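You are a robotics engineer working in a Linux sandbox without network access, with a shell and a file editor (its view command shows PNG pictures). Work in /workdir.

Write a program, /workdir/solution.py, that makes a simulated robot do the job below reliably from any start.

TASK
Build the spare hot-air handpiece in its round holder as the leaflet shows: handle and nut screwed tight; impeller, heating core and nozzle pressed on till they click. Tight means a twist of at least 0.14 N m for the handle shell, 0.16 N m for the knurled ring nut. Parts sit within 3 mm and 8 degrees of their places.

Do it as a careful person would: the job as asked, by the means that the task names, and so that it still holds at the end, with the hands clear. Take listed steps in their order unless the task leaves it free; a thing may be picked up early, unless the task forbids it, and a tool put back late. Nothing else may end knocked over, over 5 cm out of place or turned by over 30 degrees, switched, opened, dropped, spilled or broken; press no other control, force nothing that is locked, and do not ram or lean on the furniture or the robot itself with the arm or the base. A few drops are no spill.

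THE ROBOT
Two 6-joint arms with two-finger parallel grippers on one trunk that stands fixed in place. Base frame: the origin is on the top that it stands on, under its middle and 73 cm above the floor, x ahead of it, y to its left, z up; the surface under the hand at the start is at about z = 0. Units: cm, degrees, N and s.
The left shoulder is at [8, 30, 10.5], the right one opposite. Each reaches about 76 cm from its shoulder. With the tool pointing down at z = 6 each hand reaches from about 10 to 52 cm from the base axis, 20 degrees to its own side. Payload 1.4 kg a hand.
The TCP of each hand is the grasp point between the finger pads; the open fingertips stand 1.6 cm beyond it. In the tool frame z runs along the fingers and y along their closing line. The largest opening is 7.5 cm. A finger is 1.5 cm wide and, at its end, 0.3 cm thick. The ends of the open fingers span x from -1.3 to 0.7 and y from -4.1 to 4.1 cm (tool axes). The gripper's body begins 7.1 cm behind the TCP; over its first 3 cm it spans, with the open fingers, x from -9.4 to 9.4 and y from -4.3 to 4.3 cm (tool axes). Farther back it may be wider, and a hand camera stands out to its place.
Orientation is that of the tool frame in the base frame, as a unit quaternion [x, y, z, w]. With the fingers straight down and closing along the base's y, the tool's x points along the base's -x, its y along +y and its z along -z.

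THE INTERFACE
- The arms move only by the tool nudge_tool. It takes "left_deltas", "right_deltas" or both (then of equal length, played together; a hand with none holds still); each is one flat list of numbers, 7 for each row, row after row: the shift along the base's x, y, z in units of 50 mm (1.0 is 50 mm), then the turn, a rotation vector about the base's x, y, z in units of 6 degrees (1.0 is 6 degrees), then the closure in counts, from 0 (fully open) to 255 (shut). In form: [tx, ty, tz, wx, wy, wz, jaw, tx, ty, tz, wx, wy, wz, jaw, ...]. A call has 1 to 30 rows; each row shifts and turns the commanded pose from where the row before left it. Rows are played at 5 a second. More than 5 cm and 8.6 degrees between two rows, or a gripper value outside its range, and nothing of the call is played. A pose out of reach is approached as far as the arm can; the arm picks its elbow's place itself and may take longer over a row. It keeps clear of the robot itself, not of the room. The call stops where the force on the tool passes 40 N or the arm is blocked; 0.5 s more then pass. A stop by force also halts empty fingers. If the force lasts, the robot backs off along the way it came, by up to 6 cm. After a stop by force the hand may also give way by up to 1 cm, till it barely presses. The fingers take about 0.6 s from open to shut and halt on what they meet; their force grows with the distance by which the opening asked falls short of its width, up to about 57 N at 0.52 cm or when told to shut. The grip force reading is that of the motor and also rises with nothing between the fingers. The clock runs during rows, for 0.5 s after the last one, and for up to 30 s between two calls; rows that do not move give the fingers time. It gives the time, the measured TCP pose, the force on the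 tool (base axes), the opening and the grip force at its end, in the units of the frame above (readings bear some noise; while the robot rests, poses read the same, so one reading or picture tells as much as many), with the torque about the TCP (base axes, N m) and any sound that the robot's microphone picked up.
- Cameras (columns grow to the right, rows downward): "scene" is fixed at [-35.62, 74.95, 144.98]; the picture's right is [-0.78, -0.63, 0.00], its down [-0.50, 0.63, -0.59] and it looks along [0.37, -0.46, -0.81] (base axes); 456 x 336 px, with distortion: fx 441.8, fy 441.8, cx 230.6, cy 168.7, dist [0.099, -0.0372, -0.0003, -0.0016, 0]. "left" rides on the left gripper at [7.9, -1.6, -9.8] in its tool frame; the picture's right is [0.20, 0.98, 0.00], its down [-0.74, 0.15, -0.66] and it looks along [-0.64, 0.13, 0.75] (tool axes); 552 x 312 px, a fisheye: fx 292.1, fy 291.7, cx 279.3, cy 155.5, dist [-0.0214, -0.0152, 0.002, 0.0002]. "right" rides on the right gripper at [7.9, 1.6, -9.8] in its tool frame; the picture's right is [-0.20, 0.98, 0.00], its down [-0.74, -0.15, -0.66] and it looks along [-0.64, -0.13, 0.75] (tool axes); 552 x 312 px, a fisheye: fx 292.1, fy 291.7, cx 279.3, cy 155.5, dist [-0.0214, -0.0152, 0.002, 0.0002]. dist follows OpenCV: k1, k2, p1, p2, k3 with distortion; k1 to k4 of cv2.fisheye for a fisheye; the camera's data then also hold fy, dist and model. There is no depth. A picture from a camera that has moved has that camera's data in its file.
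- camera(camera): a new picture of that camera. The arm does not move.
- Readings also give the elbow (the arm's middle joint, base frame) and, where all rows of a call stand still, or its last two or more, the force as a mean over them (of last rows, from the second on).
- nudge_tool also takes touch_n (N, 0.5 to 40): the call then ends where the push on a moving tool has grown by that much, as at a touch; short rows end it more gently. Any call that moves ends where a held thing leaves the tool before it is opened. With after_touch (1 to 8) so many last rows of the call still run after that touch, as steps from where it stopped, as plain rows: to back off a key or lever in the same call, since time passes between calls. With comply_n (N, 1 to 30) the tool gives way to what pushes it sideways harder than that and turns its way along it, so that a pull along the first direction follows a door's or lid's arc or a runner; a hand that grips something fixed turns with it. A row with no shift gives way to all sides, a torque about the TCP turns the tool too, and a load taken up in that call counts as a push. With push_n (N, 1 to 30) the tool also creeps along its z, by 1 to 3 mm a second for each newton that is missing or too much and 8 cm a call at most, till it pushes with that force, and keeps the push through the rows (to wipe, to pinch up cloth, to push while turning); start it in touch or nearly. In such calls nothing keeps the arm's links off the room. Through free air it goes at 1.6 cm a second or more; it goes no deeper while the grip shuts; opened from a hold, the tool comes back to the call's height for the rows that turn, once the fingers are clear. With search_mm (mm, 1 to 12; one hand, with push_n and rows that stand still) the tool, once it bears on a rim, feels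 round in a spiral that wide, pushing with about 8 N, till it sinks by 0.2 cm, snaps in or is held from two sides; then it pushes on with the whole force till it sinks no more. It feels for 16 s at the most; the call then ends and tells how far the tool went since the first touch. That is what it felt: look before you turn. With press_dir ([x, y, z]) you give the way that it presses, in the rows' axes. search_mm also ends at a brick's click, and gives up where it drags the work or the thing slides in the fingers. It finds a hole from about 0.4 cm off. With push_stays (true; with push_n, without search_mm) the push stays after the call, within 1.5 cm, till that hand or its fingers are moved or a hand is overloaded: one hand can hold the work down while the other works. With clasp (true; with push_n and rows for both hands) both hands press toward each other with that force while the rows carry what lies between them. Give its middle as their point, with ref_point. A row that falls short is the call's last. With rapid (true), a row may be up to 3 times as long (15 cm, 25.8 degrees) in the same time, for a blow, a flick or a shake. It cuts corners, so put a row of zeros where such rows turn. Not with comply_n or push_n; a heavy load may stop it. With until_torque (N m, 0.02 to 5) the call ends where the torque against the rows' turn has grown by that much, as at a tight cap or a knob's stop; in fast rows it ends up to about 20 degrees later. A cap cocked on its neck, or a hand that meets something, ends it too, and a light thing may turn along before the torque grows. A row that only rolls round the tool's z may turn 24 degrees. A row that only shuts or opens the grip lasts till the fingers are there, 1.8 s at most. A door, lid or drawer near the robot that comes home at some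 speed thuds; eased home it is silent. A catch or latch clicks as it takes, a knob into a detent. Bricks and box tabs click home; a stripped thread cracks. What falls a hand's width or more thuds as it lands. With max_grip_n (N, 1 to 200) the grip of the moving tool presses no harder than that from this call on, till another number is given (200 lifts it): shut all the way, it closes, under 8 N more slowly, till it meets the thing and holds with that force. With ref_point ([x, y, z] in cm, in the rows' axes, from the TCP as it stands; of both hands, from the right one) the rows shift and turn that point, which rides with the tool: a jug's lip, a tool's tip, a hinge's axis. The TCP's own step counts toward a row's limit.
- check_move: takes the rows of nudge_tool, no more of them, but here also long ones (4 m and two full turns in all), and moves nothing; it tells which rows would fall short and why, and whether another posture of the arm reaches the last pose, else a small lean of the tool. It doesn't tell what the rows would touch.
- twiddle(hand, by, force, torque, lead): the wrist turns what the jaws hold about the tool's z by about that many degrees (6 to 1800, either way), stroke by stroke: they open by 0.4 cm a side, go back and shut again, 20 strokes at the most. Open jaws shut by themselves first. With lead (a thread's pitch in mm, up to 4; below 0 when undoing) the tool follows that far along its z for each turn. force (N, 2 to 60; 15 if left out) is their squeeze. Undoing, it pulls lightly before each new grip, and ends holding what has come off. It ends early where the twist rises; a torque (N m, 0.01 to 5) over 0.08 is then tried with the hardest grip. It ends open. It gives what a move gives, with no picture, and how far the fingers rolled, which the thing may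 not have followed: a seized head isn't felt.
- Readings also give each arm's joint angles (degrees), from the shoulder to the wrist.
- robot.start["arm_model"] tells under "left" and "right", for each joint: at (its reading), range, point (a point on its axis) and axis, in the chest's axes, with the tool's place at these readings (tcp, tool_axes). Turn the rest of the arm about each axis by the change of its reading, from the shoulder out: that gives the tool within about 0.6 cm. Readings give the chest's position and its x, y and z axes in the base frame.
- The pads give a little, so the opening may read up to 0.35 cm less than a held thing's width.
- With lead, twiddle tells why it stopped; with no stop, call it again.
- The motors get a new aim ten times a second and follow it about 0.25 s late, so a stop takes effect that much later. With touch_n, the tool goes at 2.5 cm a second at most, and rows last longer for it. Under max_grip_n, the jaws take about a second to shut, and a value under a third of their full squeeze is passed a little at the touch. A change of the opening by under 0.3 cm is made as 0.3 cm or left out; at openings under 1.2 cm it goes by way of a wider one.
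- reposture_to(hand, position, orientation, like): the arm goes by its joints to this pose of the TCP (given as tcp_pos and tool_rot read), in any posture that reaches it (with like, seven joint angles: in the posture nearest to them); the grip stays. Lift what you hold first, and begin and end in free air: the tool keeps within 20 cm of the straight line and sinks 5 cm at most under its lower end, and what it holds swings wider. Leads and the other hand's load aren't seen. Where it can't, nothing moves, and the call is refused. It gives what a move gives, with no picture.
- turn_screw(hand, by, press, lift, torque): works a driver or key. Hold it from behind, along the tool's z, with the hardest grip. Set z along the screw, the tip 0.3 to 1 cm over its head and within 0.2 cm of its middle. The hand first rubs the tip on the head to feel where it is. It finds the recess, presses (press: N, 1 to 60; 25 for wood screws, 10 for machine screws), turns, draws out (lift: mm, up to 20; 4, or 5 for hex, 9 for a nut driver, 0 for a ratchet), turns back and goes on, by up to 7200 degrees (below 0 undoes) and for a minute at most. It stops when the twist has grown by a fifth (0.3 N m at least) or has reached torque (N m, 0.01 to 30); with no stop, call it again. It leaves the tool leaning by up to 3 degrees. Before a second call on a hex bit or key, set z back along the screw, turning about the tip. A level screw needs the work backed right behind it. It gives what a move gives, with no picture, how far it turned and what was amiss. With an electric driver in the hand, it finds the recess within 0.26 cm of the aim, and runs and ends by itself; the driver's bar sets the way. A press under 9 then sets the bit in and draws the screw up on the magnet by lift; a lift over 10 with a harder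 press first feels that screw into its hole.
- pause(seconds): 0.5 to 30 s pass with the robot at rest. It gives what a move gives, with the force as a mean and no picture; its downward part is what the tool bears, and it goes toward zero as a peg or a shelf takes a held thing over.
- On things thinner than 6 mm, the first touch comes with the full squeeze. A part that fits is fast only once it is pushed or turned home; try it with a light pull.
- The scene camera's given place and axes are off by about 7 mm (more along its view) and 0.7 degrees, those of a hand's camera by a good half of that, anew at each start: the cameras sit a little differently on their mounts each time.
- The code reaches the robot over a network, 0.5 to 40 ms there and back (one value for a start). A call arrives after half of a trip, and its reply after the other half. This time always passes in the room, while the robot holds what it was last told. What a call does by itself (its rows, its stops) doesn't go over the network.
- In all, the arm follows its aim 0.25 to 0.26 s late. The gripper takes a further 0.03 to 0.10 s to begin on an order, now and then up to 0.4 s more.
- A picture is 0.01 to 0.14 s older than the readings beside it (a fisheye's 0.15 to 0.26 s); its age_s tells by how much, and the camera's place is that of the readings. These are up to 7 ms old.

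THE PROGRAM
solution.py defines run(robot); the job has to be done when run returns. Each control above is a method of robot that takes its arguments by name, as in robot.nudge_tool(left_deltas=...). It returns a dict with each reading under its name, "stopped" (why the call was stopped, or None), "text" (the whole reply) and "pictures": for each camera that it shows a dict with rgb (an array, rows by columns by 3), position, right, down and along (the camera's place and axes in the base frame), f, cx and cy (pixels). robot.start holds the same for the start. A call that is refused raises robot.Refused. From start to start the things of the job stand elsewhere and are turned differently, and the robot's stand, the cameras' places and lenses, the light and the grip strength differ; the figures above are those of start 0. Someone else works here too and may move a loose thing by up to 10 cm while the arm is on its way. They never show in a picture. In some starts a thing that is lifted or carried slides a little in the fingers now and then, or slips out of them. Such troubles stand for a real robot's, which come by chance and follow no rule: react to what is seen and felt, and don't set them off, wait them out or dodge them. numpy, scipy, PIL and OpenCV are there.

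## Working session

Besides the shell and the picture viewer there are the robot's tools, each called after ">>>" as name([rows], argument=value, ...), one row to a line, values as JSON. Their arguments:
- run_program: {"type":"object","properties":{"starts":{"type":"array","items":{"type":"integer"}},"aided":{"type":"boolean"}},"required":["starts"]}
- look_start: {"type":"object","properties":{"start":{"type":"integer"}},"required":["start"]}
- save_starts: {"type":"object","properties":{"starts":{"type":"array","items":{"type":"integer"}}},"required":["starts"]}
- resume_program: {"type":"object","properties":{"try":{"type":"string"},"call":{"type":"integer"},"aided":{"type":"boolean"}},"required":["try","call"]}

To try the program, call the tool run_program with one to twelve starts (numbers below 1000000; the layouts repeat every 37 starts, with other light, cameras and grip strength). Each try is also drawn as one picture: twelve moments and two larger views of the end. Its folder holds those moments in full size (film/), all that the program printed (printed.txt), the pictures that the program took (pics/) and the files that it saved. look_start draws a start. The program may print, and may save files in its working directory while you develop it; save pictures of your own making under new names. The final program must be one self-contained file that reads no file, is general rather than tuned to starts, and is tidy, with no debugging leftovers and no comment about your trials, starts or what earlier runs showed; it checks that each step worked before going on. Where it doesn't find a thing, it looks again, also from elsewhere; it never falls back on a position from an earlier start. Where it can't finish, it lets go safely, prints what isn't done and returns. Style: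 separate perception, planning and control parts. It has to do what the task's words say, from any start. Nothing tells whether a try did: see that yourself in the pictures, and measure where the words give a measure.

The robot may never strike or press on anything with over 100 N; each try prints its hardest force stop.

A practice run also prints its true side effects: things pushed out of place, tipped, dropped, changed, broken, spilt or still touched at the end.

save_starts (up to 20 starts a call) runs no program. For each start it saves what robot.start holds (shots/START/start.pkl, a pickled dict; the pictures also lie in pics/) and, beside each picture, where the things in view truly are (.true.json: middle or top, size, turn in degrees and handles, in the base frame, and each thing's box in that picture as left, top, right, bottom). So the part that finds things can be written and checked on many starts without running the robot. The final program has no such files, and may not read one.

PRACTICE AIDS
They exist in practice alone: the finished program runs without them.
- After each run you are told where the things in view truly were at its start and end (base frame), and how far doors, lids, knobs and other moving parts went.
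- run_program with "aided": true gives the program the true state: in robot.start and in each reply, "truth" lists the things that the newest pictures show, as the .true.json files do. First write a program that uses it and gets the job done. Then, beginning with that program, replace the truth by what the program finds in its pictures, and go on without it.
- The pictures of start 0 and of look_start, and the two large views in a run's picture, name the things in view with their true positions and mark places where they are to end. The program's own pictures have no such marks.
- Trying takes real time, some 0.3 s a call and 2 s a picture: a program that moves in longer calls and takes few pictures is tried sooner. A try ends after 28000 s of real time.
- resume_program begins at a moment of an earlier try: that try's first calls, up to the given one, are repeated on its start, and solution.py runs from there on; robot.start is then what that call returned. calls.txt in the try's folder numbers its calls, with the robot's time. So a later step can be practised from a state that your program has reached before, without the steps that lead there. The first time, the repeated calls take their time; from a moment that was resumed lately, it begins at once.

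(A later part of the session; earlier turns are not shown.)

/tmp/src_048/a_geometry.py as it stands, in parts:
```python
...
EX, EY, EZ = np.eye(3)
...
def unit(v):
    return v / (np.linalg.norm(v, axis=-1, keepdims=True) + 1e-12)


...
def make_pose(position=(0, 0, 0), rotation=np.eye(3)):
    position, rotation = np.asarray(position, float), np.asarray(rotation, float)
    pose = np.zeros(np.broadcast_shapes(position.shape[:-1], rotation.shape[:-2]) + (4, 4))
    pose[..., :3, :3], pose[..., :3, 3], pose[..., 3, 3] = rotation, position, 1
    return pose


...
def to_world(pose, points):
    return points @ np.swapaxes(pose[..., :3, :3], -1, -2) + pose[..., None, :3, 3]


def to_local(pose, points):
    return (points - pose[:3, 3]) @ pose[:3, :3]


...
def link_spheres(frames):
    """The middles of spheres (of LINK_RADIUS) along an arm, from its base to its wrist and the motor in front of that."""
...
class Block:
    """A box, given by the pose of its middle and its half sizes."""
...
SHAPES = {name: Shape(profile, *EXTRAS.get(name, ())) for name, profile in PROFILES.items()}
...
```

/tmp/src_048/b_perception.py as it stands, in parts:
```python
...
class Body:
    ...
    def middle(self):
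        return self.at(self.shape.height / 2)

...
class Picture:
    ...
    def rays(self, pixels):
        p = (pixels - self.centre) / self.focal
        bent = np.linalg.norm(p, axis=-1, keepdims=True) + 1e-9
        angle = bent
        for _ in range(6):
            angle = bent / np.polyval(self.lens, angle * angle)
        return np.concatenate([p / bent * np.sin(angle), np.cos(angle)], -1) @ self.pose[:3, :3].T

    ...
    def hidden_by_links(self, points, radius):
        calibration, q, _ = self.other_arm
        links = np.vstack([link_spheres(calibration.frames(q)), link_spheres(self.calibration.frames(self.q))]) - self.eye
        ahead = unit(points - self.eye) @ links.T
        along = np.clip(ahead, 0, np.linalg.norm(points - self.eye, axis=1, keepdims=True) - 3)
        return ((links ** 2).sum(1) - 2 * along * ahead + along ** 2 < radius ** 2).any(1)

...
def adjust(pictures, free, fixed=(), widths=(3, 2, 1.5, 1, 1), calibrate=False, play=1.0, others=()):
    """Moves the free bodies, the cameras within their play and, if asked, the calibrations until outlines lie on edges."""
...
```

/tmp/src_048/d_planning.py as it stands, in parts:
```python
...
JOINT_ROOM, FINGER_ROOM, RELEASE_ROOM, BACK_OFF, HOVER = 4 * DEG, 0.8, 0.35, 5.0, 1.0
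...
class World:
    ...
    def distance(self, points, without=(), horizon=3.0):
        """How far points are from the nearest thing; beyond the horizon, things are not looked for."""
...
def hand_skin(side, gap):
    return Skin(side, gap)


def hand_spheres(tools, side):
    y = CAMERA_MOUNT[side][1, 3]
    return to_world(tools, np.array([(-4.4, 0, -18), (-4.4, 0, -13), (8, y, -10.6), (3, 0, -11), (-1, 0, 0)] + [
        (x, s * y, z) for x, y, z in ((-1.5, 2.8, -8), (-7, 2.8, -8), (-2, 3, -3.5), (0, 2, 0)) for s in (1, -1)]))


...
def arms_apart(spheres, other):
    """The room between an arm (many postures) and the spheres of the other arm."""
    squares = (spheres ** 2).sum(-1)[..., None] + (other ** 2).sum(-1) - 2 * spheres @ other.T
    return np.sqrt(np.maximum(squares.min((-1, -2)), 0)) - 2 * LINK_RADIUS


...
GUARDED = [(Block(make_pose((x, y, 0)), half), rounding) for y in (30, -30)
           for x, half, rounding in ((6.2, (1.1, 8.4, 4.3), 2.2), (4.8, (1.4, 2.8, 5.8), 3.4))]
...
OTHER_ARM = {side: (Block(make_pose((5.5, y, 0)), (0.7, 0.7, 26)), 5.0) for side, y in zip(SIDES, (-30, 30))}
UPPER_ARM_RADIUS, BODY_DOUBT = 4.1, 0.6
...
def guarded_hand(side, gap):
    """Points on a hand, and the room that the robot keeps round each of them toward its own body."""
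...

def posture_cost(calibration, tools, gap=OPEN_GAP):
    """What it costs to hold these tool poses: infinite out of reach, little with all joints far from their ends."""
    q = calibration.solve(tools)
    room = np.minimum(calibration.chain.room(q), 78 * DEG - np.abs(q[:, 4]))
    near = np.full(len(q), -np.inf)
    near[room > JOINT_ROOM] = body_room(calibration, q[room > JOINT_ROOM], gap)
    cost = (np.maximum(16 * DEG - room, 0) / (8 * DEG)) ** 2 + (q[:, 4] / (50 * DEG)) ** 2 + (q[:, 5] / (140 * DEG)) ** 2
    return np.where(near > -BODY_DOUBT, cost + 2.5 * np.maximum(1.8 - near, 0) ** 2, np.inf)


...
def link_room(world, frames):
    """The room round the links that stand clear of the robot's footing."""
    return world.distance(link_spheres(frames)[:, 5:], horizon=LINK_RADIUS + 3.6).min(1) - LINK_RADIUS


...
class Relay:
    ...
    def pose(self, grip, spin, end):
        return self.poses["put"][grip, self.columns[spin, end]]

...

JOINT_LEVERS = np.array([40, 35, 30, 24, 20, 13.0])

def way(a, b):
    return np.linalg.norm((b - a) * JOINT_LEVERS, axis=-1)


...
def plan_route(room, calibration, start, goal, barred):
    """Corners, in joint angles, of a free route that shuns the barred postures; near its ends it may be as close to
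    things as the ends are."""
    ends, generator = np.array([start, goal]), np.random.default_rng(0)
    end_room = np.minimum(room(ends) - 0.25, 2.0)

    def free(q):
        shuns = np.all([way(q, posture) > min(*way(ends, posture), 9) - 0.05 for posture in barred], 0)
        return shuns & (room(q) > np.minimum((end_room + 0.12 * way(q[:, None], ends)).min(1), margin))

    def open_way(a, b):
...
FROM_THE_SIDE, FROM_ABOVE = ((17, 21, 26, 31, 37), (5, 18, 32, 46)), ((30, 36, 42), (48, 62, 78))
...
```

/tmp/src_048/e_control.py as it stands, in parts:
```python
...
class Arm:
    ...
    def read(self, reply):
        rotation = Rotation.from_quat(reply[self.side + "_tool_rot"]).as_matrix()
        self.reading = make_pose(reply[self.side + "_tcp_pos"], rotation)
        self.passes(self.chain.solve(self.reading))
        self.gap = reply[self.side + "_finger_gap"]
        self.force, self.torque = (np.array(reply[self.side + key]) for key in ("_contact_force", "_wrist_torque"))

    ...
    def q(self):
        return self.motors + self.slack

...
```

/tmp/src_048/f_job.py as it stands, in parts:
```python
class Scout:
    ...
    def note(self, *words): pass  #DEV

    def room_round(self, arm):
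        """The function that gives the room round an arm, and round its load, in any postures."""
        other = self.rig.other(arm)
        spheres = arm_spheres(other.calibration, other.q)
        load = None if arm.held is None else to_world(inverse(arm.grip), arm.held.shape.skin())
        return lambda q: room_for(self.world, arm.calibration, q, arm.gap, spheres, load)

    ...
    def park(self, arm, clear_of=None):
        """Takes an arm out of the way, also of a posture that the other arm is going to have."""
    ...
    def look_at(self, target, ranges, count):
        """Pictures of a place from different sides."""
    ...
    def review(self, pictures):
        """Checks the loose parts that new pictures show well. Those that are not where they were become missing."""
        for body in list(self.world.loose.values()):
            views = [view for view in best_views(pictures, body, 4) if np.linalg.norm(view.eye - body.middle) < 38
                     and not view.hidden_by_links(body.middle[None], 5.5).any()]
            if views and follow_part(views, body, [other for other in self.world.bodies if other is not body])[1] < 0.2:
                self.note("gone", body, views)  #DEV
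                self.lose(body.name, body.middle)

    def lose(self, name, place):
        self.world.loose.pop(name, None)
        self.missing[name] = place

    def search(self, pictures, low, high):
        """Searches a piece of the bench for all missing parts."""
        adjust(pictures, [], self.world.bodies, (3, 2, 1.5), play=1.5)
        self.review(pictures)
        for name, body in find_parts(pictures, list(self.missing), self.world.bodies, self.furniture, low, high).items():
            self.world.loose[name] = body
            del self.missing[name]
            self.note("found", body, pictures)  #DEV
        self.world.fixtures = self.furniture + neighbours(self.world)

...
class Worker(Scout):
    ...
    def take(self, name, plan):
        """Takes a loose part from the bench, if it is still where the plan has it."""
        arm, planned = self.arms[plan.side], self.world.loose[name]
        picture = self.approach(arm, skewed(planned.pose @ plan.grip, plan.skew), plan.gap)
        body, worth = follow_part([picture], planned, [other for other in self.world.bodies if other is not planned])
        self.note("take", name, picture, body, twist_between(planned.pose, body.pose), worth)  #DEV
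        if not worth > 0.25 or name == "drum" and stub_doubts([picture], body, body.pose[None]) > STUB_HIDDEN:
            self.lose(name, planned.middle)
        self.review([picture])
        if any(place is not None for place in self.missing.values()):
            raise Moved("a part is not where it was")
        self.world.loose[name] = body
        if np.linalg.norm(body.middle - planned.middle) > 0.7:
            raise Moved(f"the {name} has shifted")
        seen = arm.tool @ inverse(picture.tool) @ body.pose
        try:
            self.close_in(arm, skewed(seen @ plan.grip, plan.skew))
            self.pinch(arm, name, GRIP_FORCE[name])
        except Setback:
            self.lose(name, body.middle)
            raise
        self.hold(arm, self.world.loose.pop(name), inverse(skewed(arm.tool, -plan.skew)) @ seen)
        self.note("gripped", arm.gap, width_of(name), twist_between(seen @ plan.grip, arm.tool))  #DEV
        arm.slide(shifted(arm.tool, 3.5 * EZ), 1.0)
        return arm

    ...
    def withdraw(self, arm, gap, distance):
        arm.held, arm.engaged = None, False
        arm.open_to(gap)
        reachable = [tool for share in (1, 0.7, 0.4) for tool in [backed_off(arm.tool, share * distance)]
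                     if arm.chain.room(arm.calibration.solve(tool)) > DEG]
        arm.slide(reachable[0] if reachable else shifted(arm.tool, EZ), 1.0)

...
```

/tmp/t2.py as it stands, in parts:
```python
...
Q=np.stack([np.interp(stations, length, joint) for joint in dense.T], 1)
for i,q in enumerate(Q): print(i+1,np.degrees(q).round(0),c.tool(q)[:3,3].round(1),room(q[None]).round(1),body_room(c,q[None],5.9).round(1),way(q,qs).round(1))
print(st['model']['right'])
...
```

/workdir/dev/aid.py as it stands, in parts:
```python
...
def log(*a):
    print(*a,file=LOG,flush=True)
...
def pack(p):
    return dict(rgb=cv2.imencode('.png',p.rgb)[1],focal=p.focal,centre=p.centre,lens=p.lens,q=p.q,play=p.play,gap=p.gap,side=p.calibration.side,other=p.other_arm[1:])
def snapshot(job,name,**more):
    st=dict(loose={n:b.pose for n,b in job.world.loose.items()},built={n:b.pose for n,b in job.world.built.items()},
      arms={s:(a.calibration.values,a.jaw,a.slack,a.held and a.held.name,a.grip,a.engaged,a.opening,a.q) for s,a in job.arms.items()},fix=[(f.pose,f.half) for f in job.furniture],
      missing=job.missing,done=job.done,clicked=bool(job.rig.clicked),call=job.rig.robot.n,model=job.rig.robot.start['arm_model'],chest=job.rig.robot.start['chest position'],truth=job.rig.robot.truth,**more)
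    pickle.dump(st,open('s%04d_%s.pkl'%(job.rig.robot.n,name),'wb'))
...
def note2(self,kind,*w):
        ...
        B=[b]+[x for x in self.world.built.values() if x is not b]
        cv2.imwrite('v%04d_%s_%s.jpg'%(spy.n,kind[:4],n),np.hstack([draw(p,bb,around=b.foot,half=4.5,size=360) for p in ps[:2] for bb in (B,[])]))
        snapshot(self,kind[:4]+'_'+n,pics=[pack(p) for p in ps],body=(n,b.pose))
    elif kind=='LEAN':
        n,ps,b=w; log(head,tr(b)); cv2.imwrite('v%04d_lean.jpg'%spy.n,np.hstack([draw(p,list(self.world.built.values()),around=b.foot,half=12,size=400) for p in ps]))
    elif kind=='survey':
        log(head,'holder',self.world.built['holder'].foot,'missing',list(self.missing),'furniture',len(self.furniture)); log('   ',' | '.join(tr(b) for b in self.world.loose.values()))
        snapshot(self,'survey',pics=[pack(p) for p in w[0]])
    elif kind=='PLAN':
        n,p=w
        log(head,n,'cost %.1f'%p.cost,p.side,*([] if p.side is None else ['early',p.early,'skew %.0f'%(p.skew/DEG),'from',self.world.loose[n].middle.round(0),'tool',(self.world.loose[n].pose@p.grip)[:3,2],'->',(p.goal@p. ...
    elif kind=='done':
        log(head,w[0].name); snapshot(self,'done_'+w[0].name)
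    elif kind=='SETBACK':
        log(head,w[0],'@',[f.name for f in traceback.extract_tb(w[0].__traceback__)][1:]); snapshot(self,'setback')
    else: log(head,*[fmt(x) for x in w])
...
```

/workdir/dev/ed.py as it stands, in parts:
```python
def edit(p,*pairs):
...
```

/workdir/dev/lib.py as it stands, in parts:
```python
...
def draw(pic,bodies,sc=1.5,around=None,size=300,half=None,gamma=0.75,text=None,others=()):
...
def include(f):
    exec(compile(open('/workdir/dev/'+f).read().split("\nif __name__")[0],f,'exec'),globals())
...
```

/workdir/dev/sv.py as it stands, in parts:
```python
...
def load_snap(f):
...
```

```bash
cd /workdir; cp -r src /tmp/src_049; cat dev/ed.py; grep -n "room_for\|room_round\|body_room\|fixtures" src/*.py | cut -c1-170; cat dev/verb.py dev/full.py dev/mk.py; sed -n 270,412p src/d_planning.py
```

```text
def edit(p,*pairs):
    p='/workdir/src/'+p; s=open(p).read()
    for a,b in pairs:
        if isinstance(a,tuple):
            i=s.index(a[0]); j=s.index(a[1],i); s=s[:i]+b+s[j:]
        else:
            assert s.count(a)==1,(p,a,s.count(a)); s=s.replace(a,b)
    open(p,'w').write(s)
src/c_search.py:280:def find_parts(pictures, names, known, fixtures, low, high):
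src/c_search.py:281:    """Searches a piece of the bench for these parts, beside the known bodies and outside the fixtures. Gives them by name."""
src/c_search.py:294:        free = not any(overlap(other, body) for other in others) and is_outside(body, fixtures)
src/d_planning.py:48:    """All that the arms must keep clear of: the bench, the fixtures, the loose parts and what is built so far."""
src/d_planning.py:51:        self.loose, self.built, self.fixtures = {}, {}, []
src/d_planning.py:76:        for thing in [body for body in self.bodies if body.name not in without] + self.fixtures:
src/d_planning.py:154:def body_room(calibration, q, gap):
src/d_planning.py:174:    near[room > JOINT_ROOM] = body_room(calibration, q[room > JOINT_ROOM], gap)
src/d_planning.py:364:    room = np.min(room + [block.distance(grid + h * EZ) - 1 for block in world.fixtures for h in (2, 10)], 0)
src/d_planning.py:480:    later.fixtures, later.built, later.loose = world.fixtures, dict(world.built), dict(world.loose)
src/d_planning.py:528:def room_for(world, calibration, q, gap, other, load=None):
src/d_planning.py:537:    room = np.minimum(room, body_room(calibration, q, gap) + 2.0)
src/d_planning.py:633:        chunk = chunk[room_for(world, calibration, q[chunk], gap, others) > 3.2]
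src/f_job.py:13:    def room_round(self, arm):
src/f_job.py:18:        return lambda q: room_for(self.world, arm.calibration, q, arm.gap, spheres, load)
src/f_job.py:25:                corners = plan_route(self.room_round(arm), arm.calibration, arm.q, goal, barred)
src/f_job.py:36:        room = self.room_round(arm)(goals)
src/f_job.py:50:            for posture in postures[self.room_round(arm)(postures) > 1.5]:
src/f_job.py:86:        self.world.fixtures = ROBOT_BLOCKS + keep_out(0, 90, 13.5, 34)
src/f_job.py:105:        self.world.fixtures = self.furniture + neighbours(self.world)
src/f_job.py:134:        self.world.fixtures = self.furniture + neighbours(self.world)
src/f_job.py:139:        self.world.fixtures.append(Block(make_pose(place), (11, 11, max(SHAPES[name].height, 2 * SHAPES[name].radius))))
src/f_job.py:141:        self.world.fixtures.pop()
def run(robot):
    job=Job(Spy(robot))
    load_state(job,STATE)
    step=STEPS[len(job.done)]
    arm=[a for a in job.arms.values() if a.held is not None][0]
    play=arm.play
    def vplay(postures,rests=0,lead=None,**o):
        m0=arm.motors; want=(np.reshape(postures,(-1,6))[-1]-m0)/DEG if len(postures) else np.zeros(6)
        r=play(postures,rests,lead,**o)
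        t=job.rig.robot.truth.get(step.name); T=truth_pose(t)
        who=[f.name for f in traceback.extract_stack()][-5:-1]
        log('     ',job.rig.robot.n,[w for w in who if w in('hover','descend','relax','settle')][:1],'load',arm.load[:3,3],'true',T[:3,3],'want',want,'got',(arm.motors-m0)/DEG,'lead',arm.lead/DEG,'push %.1f'%arm.push)
        return r
    arm.play=vplay
    try:
        log('q',arm.q/DEG,'tool z',arm.tool[:3,2],'lever',arm.grip[:3,3],'levers z',arm.chain.levers(arm.motors,EZ),'K',arm.chain.STIFFNESS)
        del PECKS[3:]
        job.lower(arm,step,0,0)
    except Exception:
        log('CRASH',traceback.format_exc())
def run(robot):
    job=Job(Spy(robot))
    try:
        if STATE:
            load_state(job,STATE); job.survey=lambda: job.recover()
            do=job.do; done=list(job.done); job.done=[]
            job.do=lambda step: None if step.name in done else do(step)
        job.run()
    except Exception:
        log('CRASH',traceback.format_exc()); snapshot(job,'crash')
    log('END',job.done[-1:],len(job.done),'t=%.0f w=%.0f'%(job.rig.robot.last['t'],time.time()-T0))
# usage: mk.py main.py [state.pkl]  -> builds solution.py for development
import sys,glob,pickle,numpy as np
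src=''.join(open(f).read() for f in sorted(glob.glob('/workdir/src/[a-f]_*.py')))
lib=open('/workdir/dev/lib.py').read(); lib=lib[lib.index('LONG='):lib.index('def include')]
aid=open('/workdir/dev/aid.py').read().replace('#LIB',lib)
def plain(x):
    if isinstance(x,np.ndarray): return x.tolist()
    if isinstance(x,dict): return {k:plain(v) for k,v in x.items()}
    if isinstance(x,(list,tuple)): return [plain(v) for v in x]
    if isinstance(x,np.generic): return x.item()
    return x
st='STATE=%r\n'%(plain({k:v for k,v in pickle.load(open(sys.argv[2],'rb')).items() if k not in('pics','model','truth')}) if len(sys.argv)>2 else None)
open('/workdir/solution.py','w').write(src+aid+st+open(sys.argv[1]).read())

def skewed(tools, skew):
    """Tool poses turned about the upright through their fingertips. Closing there turns a lying part into the grip."""
    tips = backed_off(tools, -0.8)[..., :3, 3]
    return make_pose(tips, about(2, skew)) @ make_pose(-tips) @ tools


def pick_costs(world, calibration, body, mask):
    """For each grip and spin, the cost of taking a part from the bench, and the (skew, roll, opening) to come at it with."""
    name, lying = body.name, abs(body.axis[2]) < 0.6
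    ways, costs = [], []
    for skew, roll, room in itertools.product(SKEWS if lying else [0], ROLLS if lying else [0], (FINGER_ROOM, 0.5)):
        gap = min(open_gap(name, room) / np.cos(skew) + 2.5 * abs(np.tan(skew)), OPEN_GAP)
        extra = 12 * (skew != 0) + 20 * abs(skew) + 3 * (roll != 0) + 12 * (FINGER_ROOM - room)
        tools = skewed(body.pose @ make_pose(rotation=about(2, roll)) @ SPINS @ grips_of(name)[0][:, None], skew)
        worth_trying = mask & (np.min(costs or [np.inf], 0) > extra + 2)
        costs.append(extra + bench_costs(world, calibration, name, tools, gap, worth_trying))
        ways.append((skew, roll, gap))
    return np.min(costs, 0), np.array(ways)[np.argmin(costs, 0)]


def rest_pose(world, step):
    return shifted(world.built["holder"].pose, step.rest * EZ)


def release_heights(step):
    """How far above its rest a part may be let go, to slide down the rest of its guide by itself."""
    depth = step.mouth - step.rest
    return [0] + [height for height in (0.3, 0.6, 1.0, 1.5, 2.5, 3.5) if height < min(0.7 * depth, depth - 0.6)]


def is_deep(step, height):
    """Whether a part at this height is so far on its guide that pulling it back could lift the guide."""
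    return height < step.mouth - 0.9


def is_caught(step, height):
    """Whether a part at this height is deep on its guide or may have taken its thread, so that it must not be pulled off."""
    return is_deep(step, height) or step.finish == "screw" and height < step.rest + 0.9


def stays_put(step):
    """Whether a part stays straight on its guide when it is let go before it is home."""
    return step.mouth - step.rest > 0.5 or step.finish == "screw"


def place_costs(world, calibration, step, mask):
    """For each grip and spin, the cost of putting the part on the stack, and how far above its rest it is let go."""
    width, gap = width_of(step.name), open_gap(step.name, RELEASE_ROOM)
    tools = rest_pose(world, step) @ SPINS @ grips_of(step.name)[0][:, None]
    regrip = pressing = np.zeros(tools.shape[:2])
    if step.finish == "click":
        regrip = regrip + (REGRIP_COST if stays_put(step) else np.inf)
        pressing = np.minimum(press_cost(calibration, tools), regrip)
    above = shifted(tools, (world.top + HOVER - step.rest) * EZ)
    base = path_cost(world, calibration, mask & np.isfinite(pressing), [(above, width), (shifted(above, 0.7 * EZ), None)],
                     without=[step.name])
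    best, early = np.full(base.shape, np.inf), np.zeros(base.shape)
    for height in release_heights(step):
        low, extra = shifted(tools, height * EZ), 2.5 * height + (regrip if height else pressing)
        stations = [(low, width), (shifted(low, -0.25 * EZ), gap), (backed_off(low, 2), gap),
                    (backed_off(low, BACK_OFF), gap), (shifted(low, (above - low)[..., :3, 3] / 2), width)]
        cost = extra + np.maximum(base, path_cost(world, calibration, best > base + extra, stations, without=[step.name]))
        early, best = np.where(cost < best, height, early), np.minimum(cost, best)
    sway = 0.5 * np.maximum(grips_of(step.name)[0][:, 2, 3] - 7.5, 0)  # a part held far from its foot is hard to steer
    return best + sway[:, None], early


def plan_stops(world, calibration, name, tool):
    """Where to stop short of a tool pose just over the stack, so that a part that has slid down in the fingers meets
    nothing: higher up, or else to the side. Gives the poses, best first, and last that pose itself."""
    aside = (SHAPES[name].radius + 3.5) * heading(np.arange(8) * 45 * DEG)
    shifts = np.vstack([2.5 * EZ, aside + 1.2 * EZ, aside])
    stations = [(shifted(tool, share * shifts), width_of(name)) for share in (1, 0.5)]
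    costs = path_cost(world, calibration, np.ones(len(shifts), bool), stations, [name]) - 3 * shifts[:, 2]
    return shifted(tool, np.vstack([shifts[np.argsort(costs)][:min(np.isfinite(costs).sum(), 2)], np.zeros(3)]))


def release_height(world, calibration, step, tool, planned):
    """Where to let go of a part, from the tool pose that would hold it at its rest as it now sits in the hand; or None."""
    skin = hand_skin(calibration.side, round(open_gap(step.name, RELEASE_ROOM), 1))
    for height in release_heights(step):
        tools = shifted(tool, np.linspace(height, step.mouth + 0.6 - step.rest, 4)[:, None] * EZ)
        clear = skin.room(world, tools, 0, skin.needs, [step.name]) >= 0.3 * skin.needs
        if height >= planned and clear.all() and calibration.chain.room(calibration.solve(tools)).min() > DEG:
            return height
    return None


def free_spots(world, name, count=4):
    """Places on the bench near the holder where there is room to set a part down."""
    holder = world.built["holder"].foot
    grid = holder + box_corners(np.arange(-19, 12, 2), np.arange(-26, 27, 2), [0])
    room = [np.hypot(*(grid - body.middle)[:, :2].T) - body.shape.reach for body in world.bodies if body.name != name]
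    room = np.min(room + [block.distance(grid + h * EZ) - 1 for block in world.fixtures for h in (2, 10)], 0)
    worth = np.minimum(room, 9) - 0.12 * np.linalg.norm(grid - holder * (0.9, 0.5, 0), axis=1)
    worth[room < SHAPES[name].reach + 1] = -np.inf
    spots = []
    while len(spots) < count and np.isfinite(worth.max()):
        spots.append(grid[worth.argmax()])
        worth[np.linalg.norm(grid - spots[-1], axis=1) < 10] = -np.inf
    return spots


class Relay:
    """A part set down on a free spot, standing or lying, so that it can be taken again with another grip or hand."""

    def __init__(self, world, calibrations, name, spot, lying):
        grips, index = grips_of(name)[0], np.arange(len(SPINS))
        self.columns = (index[:, None] * (not lying) + index) % len(SPINS)
        settled = [resting(name, lying_tilt(name)) @ SPINS[roll] for roll in (0, 12)] if lying else [np.eye(4)]
        leaning = [resting(name, lean * DEG) for lean in (10, -10, 20, -20, 30, -30) if name == "nozzle" and not lying]
        self.poses, self.costs = {}, {}
        for move, choices in (("take", settled), ("put", settled + leaning)):
            steepness = np.minimum(-(np.array(choices) @ grips[:, None])[..., 2, 2], 0.75)
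            self.poses[move] = make_pose(spot) @ SPINS @ np.array(choices)[steepness.argmax(1), None]
            self.costs[move] = self.costs["take"] if move == "put" and not leaning else {
                side: bench_costs(world, calibration, name, self.poses[move] @ grips[:, None], open_gap(name))
                for side, calibration in calibrations.items()}

    def pose(self, grip, spin, end):
        return self.poses["put"][grip, self.columns[spin, end]]

    def by_heading(self, move, side):
        """Costs by grip, by the grip's spin on the part, and by the part's heading on the spot."""
        return self.costs[move][side][:, self.columns]

    def onward(self, ahead):
        """From what lies ahead of each grip and spin once the part is taken again, the same for setting it down here."""
        taken = np.min([(self.by_heading("take", side) + costs[..., None]).min((0, 1)) for side, costs in ahead.items()], 0)
        return {side: self.by_heading("put", side) + taken + RELAY_COST for side in ahead}


class Transfers:
    """The search for a loose part's next move."""

    def __init__(self, world, calibrations, name):
        self.world, self.calibrations, self.name = world, calibrations, name
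        self.grips, self.grip_costs = grips_of(name)
        self.clear = clear_grips(name)
        self.picks = {side: pick_costs(world, calibration, world.loose[name], self.clear)
                      for side, calibration in calibrations.items()}
        self.ahead = dict.fromkeys(calibrations, np.inf)
```

```bash
cd /workdir; export OMP_NUM_THREADS=1 OPENBLAS_NUM_THREADS=1; cat > /tmp/e1.py <<'E'
exec(open('dev/ed.py').read())
edit('d_planning.py',
('''        self.loose, self.built, self.fixtures = {}, {}, []
''','''        self.loose, self.built, self.fixtures = {}, {}, []
        self.unseen = []  # blocks over the places where a lost part may stand
'''),
(('def body_room(','def posture_cost('),'''def from_upper_arm(frames, skin):
    """How far points on the hand are from the upper arm."""
    points, (shoulder, elbow) = to_world(frames[:, 6], skin), np.moveaxis(frames[:, 1:3, None, :3, 3], 1, 0)
    along = np.clip(((points - shoulder) * unit(elbow - shoulder)).sum(2, keepdims=True), 0, None)
    return np.linalg.norm(points - shoulder - along * unit(elbow - shoulder), axis=2) - UPPER_ARM_RADIUS


def body_room(calibration, q, gap):
    """How much nearer the hand could come to the robot's own body before the robot, going by its readings, holds it back,
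    or before it truly comes close to its own upper arm."""
    frames, (skin, kept) = calibration.chain.frames(q), guarded_hand(calibration.side, round(gap))
    room = np.full(len(q), 3.0)
    near = hand_spheres(frames[:, 6], calibration.side)[..., 0].min(1) < 20
    points = to_world(frames[near, 6], skin)
    apart = np.minimum(from_upper_arm(frames[near], skin), from_upper_arm(calibration.frames(q[near]), skin) - BODY_DOUBT)
    for block, rounding in GUARDED + [OTHER_ARM[calibration.side]]:
        close = (np.abs(points[..., 1] - block.pose[1, 3]) < block.half[1] + rounding + 4) & (points[..., 0] < 15)
        apart[close] = np.minimum(apart[close], block.distance(points[close]) - rounding)
    room[near] = np.minimum((apart - kept).min(1), 3.0)
    return room


'''),
(('def room_for(','JOINT_LEVERS = '),'''def room_for(world, calibration, q, gap, other, load=None):
    """The room round an arm in these postures, in columns: from the things, from the robot's body, from the other arm's
    spheres, and from where a lost part may stand. Its load may hang a little lower than it was taken."""
    frames, skin = calibration.frames(q), hand_skin(calibration.side, round(gap, 1))
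    tools = frames[:, 6]
    room = np.minimum(skin.room(world, tools, 0, 3.5).min(1), link_room(world, frames) + 0.5)
    if load is not None:
        room = np.minimum(room, world.distance(to_world(tools, load) - EZ, horizon=3.5).min(1))
    spheres = np.concatenate([link_spheres(frames), hand_spheres(tools, calibration.side)], 1)
    unseen = [block.distance(to_world(tools, skin.middles)).min(1) - 0.5 for block in world.unseen]
    return np.stack([room, body_room(calibration, q, gap) + 2.0, arms_apart(spheres, other) - 1.8, *unseen], 1)


'''),
('''near its ends it may be as close to
    things as the ends are."""''','''near its ends it may have as little
    of each kind of room as the ends have."""'''),
('''        return shuns & (room(q) > np.minimum((end_room + 0.12 * way(q[:, None], ends)).min(1), margin))
''','''        least = (end_room + 0.12 * way(q[:, None], ends)[..., None]).min(1)
        return shuns & (room(q) > np.minimum(least, margin)).all(1)
'''),
('room_for(world, calibration, q[chunk], gap, others) > 3.2','room_for(world, calibration, q[chunk], gap, others).min(1) > 3.2'))
edit('f_job.py',
('room = self.room_round(arm)(goals)\n','room = self.room_round(arm)(goals).min(1)\n'),
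('self.room_round(arm)(postures) > 1.5','self.room_round(arm)(postures).min(1) > 1.5'),
('''        self.world.fixtures.append(Block(make_pose(place), (11, 11, max(SHAPES[name].height, 2 * SHAPES[name].radius))))
        pictures = self.look_at(place, FROM_ABOVE, 3)
        self.world.fixtures.pop()
''','''        self.world.unseen = [Block(make_pose(place), (11, 11, max(SHAPES[name].height, 2 * SHAPES[name].radius)))]
        pictures = self.look_at(place, FROM_ABOVE, 3)
        self.world.unseen = []
'''),
('''        except Setback:
            self.lose(name, body.middle)
            raise
''','''        except Setback:
            with contextlib.suppress(Setback):
                self.withdraw(arm, plan.gap, BACK_OFF)
                self.park(arm)
            self.lose(name, body.middle)
            raise
'''),
('''        adjust(pictures, [], self.world.bodies, (3, 2, 1.5), play=1.5)
''','''        self.note("search", pictures, low, high)  #DEV
        adjust(pictures, [], self.world.bodies, (3, 2, 1.5), play=1.5)
'''))
s=open('dev/aid.py').read()
if "kind=='search'" not in s:
    s=s.replace("    elif kind=='PLAN':","    elif kind=='search':\n        log(head,len(w[0]),w[1].round(),w[2].round(),list(self.missing)); snapshot(self,'search',pics=[pack(p) for p in w[0]],box=w[1:])\n    elif kind=='PLAN':")
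    open('dev/aid.py','w').write(s)
E
python /tmp/e1.py; sed -i 's/room(q\[None\]).round(1)/room(q[None]).round(1)/' /tmp/t2.py; python /tmp/t2.py | head -32 | cut -c1-150; sed -n 225,310p src/c_search.py
```

```text
[134.5  -48.72  54.65 -35.18 -21.81 -41.51] [[  6.41 -30.22  -0.34]
 [  4.87 -28.8   10.13]
 [ 18.14 -43.28  27.79]
 [  0.95 -25.05  30.71]
 [ -0.96 -22.87  23.89]
 [ -0.96 -22.87  23.89]
 [ -1.12 -18.37   7.29]]
[[ 49.68  -3.66  17.94 -20.76 -47.26  85.24]
 [122.18 -28.77  33.3  -22.76 -29.93 -19.52]
 [133.86 -51.67  49.43 -25.34 -21.22 -41.  ]
 [134.5  -48.72  54.65 -35.18 -21.81 -41.51]]
1 [ 52.  -4.  18. -21. -47.  83.] [ 33.5 -20.2  20. ] [[ 3.   5.  30.4]] [3.] 60.8
2 [ 55.  -6.  19. -21. -46.  77.] [ 32.1 -19.   19.9] [[ 3.  5. 29.]] [3.] 57.7
3 [ 61.  -8.  20. -21. -45.  69.] [ 29.9 -17.3  19.6] [[ 2.9  5.  27.3]] [3.] 53.1
4 [ 67. -10.  22. -21. -43.  60.] [ 27.6 -15.8  19.3] [[ 2.9  5.  26.2]] [3.] 48.4
5 [ 73. -12.  23. -21. -42.  52.] [ 25.1 -14.6  18.8] [[ 3.5  5.  25.1]] [3.] 43.7
6 [ 79. -14.  24. -22. -40.  43.] [ 22.5 -13.6  18.3] [[ 3.5  5.  23.8]] [3.] 38.9
7 [ 85. -16.  25. -22. -39.  34.] [ 19.9 -12.9  17.7] [[ 3.5  5.  23.1]] [3.] 34.1
8 [ 91. -18.  27. -22. -37.  25.] [ 17.1 -12.4  17. ] [[ 3.5  5.  23.1]] [3.] 29.3
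9 [ 98. -20.  28. -22. -36.  16.] [ 14.3 -12.2  16.4] [[ 3.5  5.  23.5]] [3.] 24.5
10 [104. -22.  29. -22. -34.   7.] [ 11.5 -12.3  15.7] [[ 3.5  5.  24.5]] [3.] 19.8
11 [111. -25.  31. -22. -33.  -3.] [  8.7 -12.6  15. ] [[ 3.5  4.2 26.1]] [2.2] 15.4
12 [117. -27.  32. -23. -31. -12.] [  5.9 -13.3  14.4] [[ 3.5  4.3 28. ]] [2.3] 11.7
13 [123. -30.  34. -23. -29. -21.] [  3.6 -14.4  13.7] [[ 3.5  3.5 30.4]] [1.5] 8.9
14 [126. -37.  39. -24. -27. -27.] [  2.5 -16.3  12.5] [[ 3.5  2.7 33.1]] [0.7] 5.9
15 [130. -44.  44. -24. -24. -34.] [  1.5 -18.1  11.2] [[ 3.5  2.7 35.6]] [0.7] 7.4
16 [133. -51.  49. -25. -22. -40.] [  0.6 -19.8   9.9] [[ 3.5  3.5 37.7]] [1.5] 11.8
17 [134. -50.  53. -31. -22. -41.] [ -0.5 -19.    8.3] [[ 3.5  3.3 37.3]] [1.3] 13.3
18 [134. -49.  55. -35. -22. -42.] [ -1.1 -18.4   7.3] [[ 3.3  3.4 36.9]] [1.4] 14.1
{'at': [11.97, 25.23, 0.0, 74.06, 81.43, 89.78, 12.01], 'range': [[-148.0, 173.0], [-88.0, 118.0], [0.0, 0.0], [2.0, 175.0], [-88.0, 88.0], [2.0, 178.

[123. -30.  34. -23. -29. -21.] [('upper', np.float64(3.1), np.float64(-0.4), [9.8, -0.3, -8.6], np.float64(3.8)), (np.float64(6.8), 4, [-0.7, 3.2, 1.


def find_stub(pictures, drum, others):
    """Spins the drum, by a little, to where its stub lies on edges and has its hue."""
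    spins = np.arange(-20, 20.1, 0.7) * DEG
    poses = drum.pose @ make_pose(rotation=about(2, spins))
    worths = -stub_doubts(pictures, drum, poses) - 0.3 * np.abs(spins)
    for outline in outlines_of(pictures, [drum], others):
        if outline.beyond(drum.shape.radius + 0.1).count:
            worths += outline.fit(poses) / max(outline.count, 10) / len(pictures)
    drum.pose = poses[worths.argmax()]


def best_views(pictures, body, count):
    """The pictures that show most of a body, from nearest."""
    points = to_world(body.pose, body.shape.bulk)
    worths = np.array([picture.clear(picture.project(points)).mean() ** 2
                       / max(np.linalg.norm(body.middle - picture.eye), 20) for picture in pictures])
    return [pictures[i] for i in np.argsort(-worths)[:count] if worths[i] > 0.002]


def evidence(pictures, body, others=(), by_colour=0.7):
    """How well the pictures bear a body out, by its outline and its colour: about 0.7 if it is there, under 0.3 if not."""
    outlines = outlines_of(pictures, [body], others)
    shares = [outline.count / outline.possible for outline in outlines]
    if sum(shares) < 0.3:
        return np.nan
    others = [other for other in others if other is not body]
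    colour = off_colour(pictures, body.name, to_world(body.pose, body.shape.bulk)[None], others)[0]
    return np.average([outline.support() for outline in outlines], weights=shares) - by_colour * colour


def overlap(a, b):
    shared = (a.distance(to_world(b.pose, b.shape.bulk * (0.7, 0.7, 1))) < 0.15).mean()
    return shared > 0.1 or np.linalg.norm(a.middle - b.middle) < 1.5


def is_outside(body, blocks):
    return all(block.distance(body.middle) > 0 for block in blocks)


def likely_poses(pictures, names, chart):
    """The proposals for these parts in all of their rests: (name, penalty of that rest, pose)."""
    return [(name, penalty, pose) for name in names
            for _, penalty, pose in proposals(pictures, chart, name, rests_of(name), 8 if name in TOPPLING else 4)]


def try_nearby(pictures, body, doubt, others, ticks=19):
    """Shifts and turns a part on the bench, within the doubt about its place, to where it lies best on edges."""
    turns = about(2, np.array([0] if abs(body.axis[2]) > 0.9 else range(-3, 4)) * 8 * DEG * doubt)
    shifts = box_corners(*[np.linspace(-2.4, 2.4, ticks) * doubt] * 2, [0])
    poses = (make_pose(body.middle + shifts[:, None], turns) @ make_pose(-body.middle) @ body.pose).reshape(-1, 4, 4)
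    best_pose(pictures, body, poses, 0.015 * np.linalg.norm(poses[:, :3, 3] - body.foot, axis=1) ** 2 / doubt ** 2, others)


def find_parts(pictures, names, known, fixtures, low, high):
    """Searches a piece of the bench for these parts, beside the known bodies and outside the fixtures. Gives them by name."""
    candidates = []
    for name, penalty, pose in likely_poses(pictures, names, Chart(pictures, low, high)):
        body = on_bench(turned_right(pictures, Body(name, pose)))
        views = best_views(pictures, body, 6)
        if abs(body.axis[2]) < 0.9:
            try_nearby(views, body, 0.25, known, 9)
        adjust(views, [body], widths=(3, 2, 1.5, 1), play=0, others=known)
        candidates.append((np.nan_to_num(evidence(views, body, known)) - penalty, body))
    found = {}
    for worth, body in sorted(candidates, key=lambda candidate: (candidate[1].name != "holder", -candidate[0])):
        others, skin = [*known, *found.values()], to_world(body.pose, body.shape.skin())
        borne = not leans(body) or any(other.name == "holder" and other.distance(skin).min() < 0.5 for other in others)
        free = not any(overlap(other, body) for other in others) and is_outside(body, fixtures)
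        if worth > 0.3 and borne and free and body.name not in found:
            found[body.name] = on_bench(body, 0.2)
    return found


def find_all(pictures, found):
    """Searches the bench for whatever is not among the found parts, and refines the calibration on them all."""
    for _ in range(2):
        names = [name for name in SHAPES if name not in found]
        if names:
            found = found | find_parts(pictures, names, list(found.values()), ROBOT_BLOCKS, *BENCH)
            adjust(pictures, list(found.values()), widths=(2, 1.5, 1, 1), calibrate=True, play=1.5)
    return found


def follow_part(pictures, expected, others):
```

```bash
cd /workdir; export OMP_NUM_THREADS=1 OPENBLAS_NUM_THREADS=1; sed -n 310,330p src/c_search.py; python dev/mk.py dev/full.py runs/049_start70/s0731_done_insulator.pkl; python -c "import solution"; python - <<'E'
import cv2,numpy as np
a=cv2.imread('/workdir/runs/049_start70/v0740_gone_nozzle.jpg'); b=cv2.imread('/workdir/runs/049_start70/v0817_found_nozzle.jpg'); print(a.shape,b.shape)
cv2.imwrite('/tmp/a.png',np.hstack([a,b]))
E
grep -h " gone " runs/04[3-9]*/log.txt | cut -c1-140
```

```text
def follow_part(pictures, expected, others):
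    """Finds a loose part near where it is expected. Gives the part as it is found, and the evidence for it."""
    body = on_bench(Body(expected.name, expected.pose), expected.doubt)
    try_nearby(pictures, body, expected.doubt, others)
    adjust(pictures, [body], widths=(2, 1.5, 1, 1), play=1.5, others=others)
    return on_bench(body, 0.25), evidence(pictures, body, others, 0.35)


def find_on_stack(pictures, part, stack, heights, tilts):
    """Fits the stack, and on it a part at one of these heights, upright or cocked by one of the tilts. Gives its evidence."""
    holder, *rest = stack
    for picture in pictures:
        register(picture, stack, [part])
    rises = heights - part.foot[2]
    cocks = np.vstack([np.zeros((1, 3))] + [tilt * heading(np.arange(12) * 30 * DEG) for tilt in tilts])
    poses = make_pose(part.foot + rises[:, None, None] * part.axis, turn(cocks) @ part.pose[:3, :3])
    penalty = 0.04 * np.minimum(np.abs(rises), 1)[:, None] + 0.06 * cocks.any(1)
    best_pose(pictures, part, poses.reshape(-1, 4, 4), penalty.ravel(), rest)
    doubt = 1 if angle_between(part.axis, EZ) < COCKED else 3
    part.expect([0.04 * doubt, 0.04 * doubt, 0.3], doubt * DEG, 3 * DEG if part.name == "drum" else 1e-3, parent=part.parent)
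    adjust(pictures, rest + [part], [holder], (2, 1.5, 1), play=2)
(300, 300, 3) (300, 1200, 3)
740 t=1126 w=1058 gone nozzle z 1.99 tilt 116.5/115 err [-19.2   4.    0.6] [  9.58 -10.9    1.16]
```

View /tmp/a.png

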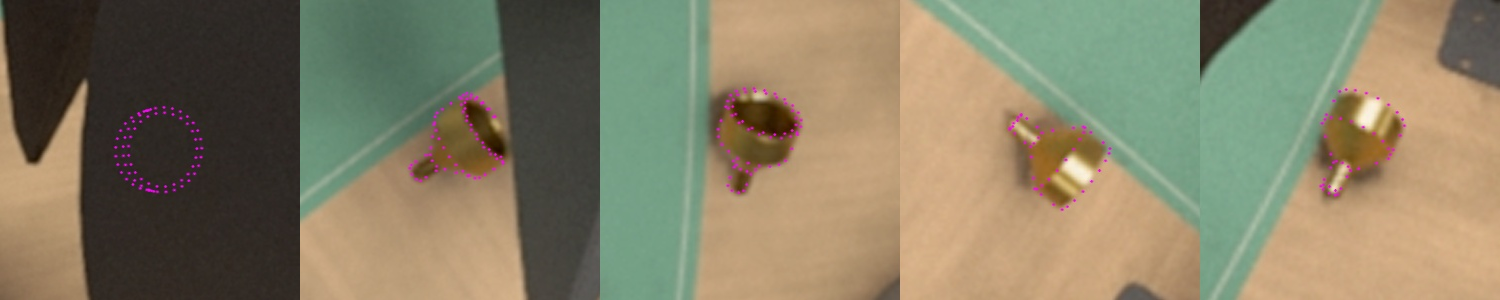

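```bash
cd /workdir; export OMP_NUM_THREADS=1 OPENBLAS_NUM_THREADS=1; grep -n "def hidden_by_links" -B22 -A22 src/b_perception.py; cat > /tmp/t5.py <<'E'
exec(open('/workdir/dev/lib.py').read()); include('sv.py')
st,cal,pics,W=load_snap('/workdir/runs/049_start70/s0740_gone*'); p=pics[0]; b=W.loose['nozzle']
print(p.eye,b.middle,link_spheres(p.calibration.frames(p.q)), p.hidden_by_links(b.middle[None],5.5))
cv2.imwrite('/tmp/a.png',draw(p,[b]))
E
python /tmp/t5.py
```

```text
135-    def edges(self):
136-        return edge_field(self.smooth / np.float32(256), 1.2)
137-
138-    def project(self, points, camera=None):
139-        p = to_local(self.pose if camera is None else camera, points)
140-        off_axis = np.hypot(p[..., 0], p[..., 1]) + 1e-9
141-        angle = np.minimum(np.arctan2(off_axis, p[..., 2]), 1.4)
142-        return p[..., :2] * (angle * np.polyval(self.lens, angle * angle) / off_axis)[..., None] * self.focal + self.centre
143-
144-    def rays(self, pixels):
145-        p = (pixels - self.centre) / self.focal
146-        bent = np.linalg.norm(p, axis=-1, keepdims=True) + 1e-9
147-        angle = bent
148-        for _ in range(6):
149-            angle = bent / np.polyval(self.lens, angle * angle)
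150-        return np.concatenate([p / bent * np.sin(angle), np.cos(angle)], -1) @ self.pose[:3, :3].T
151-
152-    def contains(self, pixels, border=3):
153-        size = np.array(self.rgb.shape[1::-1])
154-        inside = ((pixels > border) & (pixels < size - 1 - border)).all(-1)
155-        return inside & (np.linalg.norm(pixels - self.centre, axis=-1) < 1.0 * self.focal[0])
156-
157:    def hidden_by_links(self, points, radius):
158-        calibration, q, _ = self.other_arm
159-        links = np.vstack([link_spheres(calibration.frames(q)), link_spheres(self.calibration.frames(self.q))]) - self.eye
160-        ahead = unit(points - self.eye) @ links.T
161-        along = np.clip(ahead, 0, np.linalg.norm(points - self.eye, axis=1, keepdims=True) - 3)
162-        return ((links ** 2).sum(1) - 2 * along * ahead + along ** 2 < radius ** 2).any(1)
163-
164-    def hidden_by_arms(self, points):
165-        calibration, q, gap = self.other_arm
166-        hidden = self.hidden_by_links(points, 3.0) | hand_hides(self.tool, self.gap, self.eye, points, 0.08)
167-        return hidden | hand_hides(calibration.tool(q), gap, self.eye, points, 0.15, calibration.side)
168-
169-    @functools.cached_property
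170-    def mask(self):
171-        """For every fourth pixel, 1 where the picture shows the room and 0 where it shows the robot or the lens's rim."""
172-        pixels = np.dstack(np.meshgrid(*[np.arange(1.5, size, 4) for size in self.rgb.shape[1::-1]]))
173-        hidden = self.hidden_by_arms(self.eye + 45 * self.rays(pixels.reshape(-1, 2))).reshape(pixels.shape[:2])
174-        return cv2.erode((self.contains(pixels, 2) & ~hidden).astype(np.float32), np.ones((2, 2)))
175-
176-    def clear(self, pixels):
177-        return sample(self.mask, (pixels - 1.5) / 4)
178-
179-    def colours(self, pixels):
[ -2.39 -29.68  11.99] [  9.58 -10.9    1.16] [[  5.9  -29.75   3.15]
 [  5.39 -29.27   6.64]
 [  4.88 -28.8   10.13]
 [  7.51 -31.69  13.67]
 [ 10.15 -34.59  17.22]
 [ 12.78 -37.48  20.76]
 [ 15.42 -40.38  24.31]
 [ 18.05 -43.27  27.85]
 [ 14.63 -39.62  28.42]
 [ 11.2  -35.96  29.  ]
 [  7.77 -32.3   29.57]
 [  4.35 -28.64  30.14]
 [  0.92 -24.98  30.72]
 [  0.29 -24.25  28.45]
 [ -0.35 -23.53  26.18]
 [ -0.99 -22.8   23.91]
 [ -3.26 -20.39  25.32]
 [ -5.54 -17.98  26.73]] [False]
```

View /tmp/a.png

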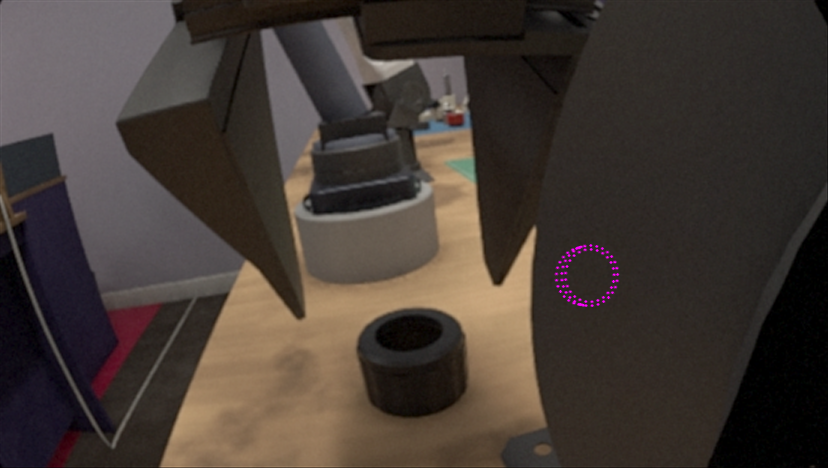

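```bash
cd /workdir; export OMP_NUM_THREADS=1 OPENBLAS_NUM_THREADS=1; cat >> /tmp/t5.py <<'E'
F=p.calibration.frames(p.q); sh=F[1,:3,3]; ax=F[1,:3,1]; print('shoulder',sh,'axis',ax)
for X,Y in ((600,10),(570,80),(545,180),(533,280),(537,380),(550,455),(590,275)):
    u=np.array([551-X/1.5,311-Y/1.5]); r=p.rays(u[None])[0]
    t=(sh-p.eye)@r; c=p.eye+t*r
    print((X,Y),r.round(2),'closest',(c-sh).round(1),'dist %.1f'%np.linalg.norm(c-sh),'t %.1f'%t,'local',to_local(F[0],c).round(1))
E
python /tmp/t5.py | tail -8; python - <<'E'
import cv2,numpy as np
a=cv2.imread('/workdir/runs/049_start70/film/10_1482s.png'); print(a.shape)
b=cv2.imread('/workdir/runs/049_start70/film/09_1199s.png')
cv2.imwrite('/tmp/a.png',np.hstack([cv2.resize(x,None,fx=1.3,fy=1.3) for x in (a,b)]))
E
```

```text
shoulder [  4.88 -28.8   10.13] axis [-0.73 -0.68 -0.01]
(600, 10) [0.58 0.8  0.14] closest [-4.6  2.9  2.5] dist 5.9 t 4.7 local [ 7.2  1.3 13.1]
(570, 80) [ 0.52  0.86 -0.01] closest [-4.9  3.   1.8] dist 6.0 t 4.5 local [ 7.5  1.5 12.4]
(545, 180) [ 0.45  0.86 -0.24] closest [-5.3  2.9  0.8] dist 6.1 t 4.4 local [ 7.8  1.8 11.4]
(533, 280) [ 0.39  0.81 -0.45] closest [-5.6  2.6 -0.1] dist 6.2 t 4.3 local [ 7.7  2.3 10.5]
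(537, 380) [ 0.35  0.69 -0.64] closest [-5.8  2.1 -0.9] dist 6.2 t 4.3 local [7.5 2.8 9.7]
(550, 455) [ 0.33  0.56 -0.76] closest [-5.8  1.5 -1.4] dist 6.2 t 4.3 local [7.1 3.2 9.2]
(590, 275) [ 0.5   0.75 -0.43] closest [-4.7  2.9 -0.4] dist 5.6 t 5.1 local [ 7.4  1.4 10.2]
(400, 640, 3)
```

View /tmp/a.png

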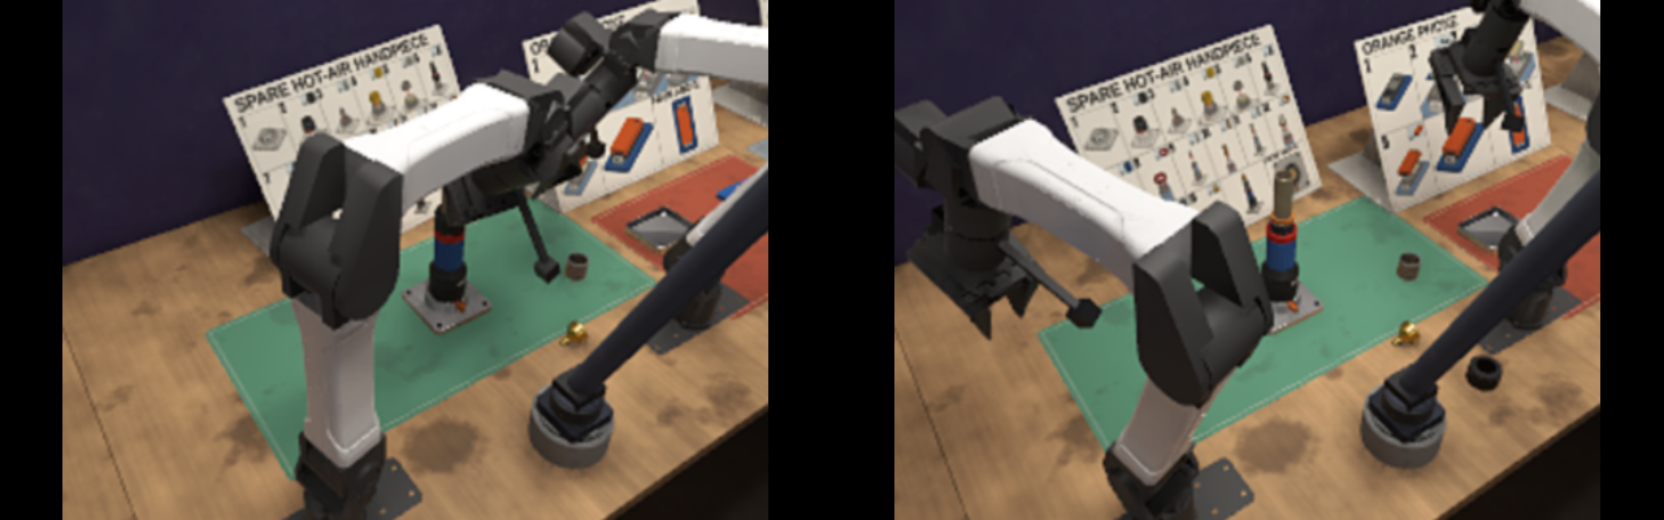

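```bash
cd /workdir; export OMP_NUM_THREADS=1 OPENBLAS_NUM_THREADS=1; cat > /tmp/e2.py <<'E'
exec(open('dev/ed.py').read())
edit('d_planning.py',('from_upper_arm(calibration.frames(q[near]), skin) - BODY_DOUBT)','from_upper_arm(calibration.frames(q[near]), skin) - 1.0)'))
edit('f_job.py',('body.middle[None], 5.5)','body.middle[None], 6.5)'))
E
python /tmp/e2.py; python /tmp/t2.py | sed -n 8,14p | cut -c1-150; python dev/mk.py dev/full.py; python -c "import solution"
```

```text
[[ 49.68  -3.66  17.94 -20.76 -47.26  85.24]
 [122.18 -28.77  33.3  -22.76 -29.93 -19.52]
 [128.09 -58.32  48.36 -36.54 -20.44 -34.78]
 [134.5  -48.72  54.65 -35.18 -21.81 -41.51]]
1 [ 52.  -4.  18. -21. -47.  82.] [ 33.5 -20.2  20. ] [[ 3.   5.  30.4]] [3.] 60.8
2 [ 55.  -6.  19. -21. -46.  77.] [ 32.1 -18.9  19.9] [[ 3.  5. 29.]] [3.] 57.7
3 [ 61.  -8.  20. -21. -44.  69.] [ 29.9 -17.3  19.6] [[ 2.9  5.  27.3]] [3.] 53.0
```

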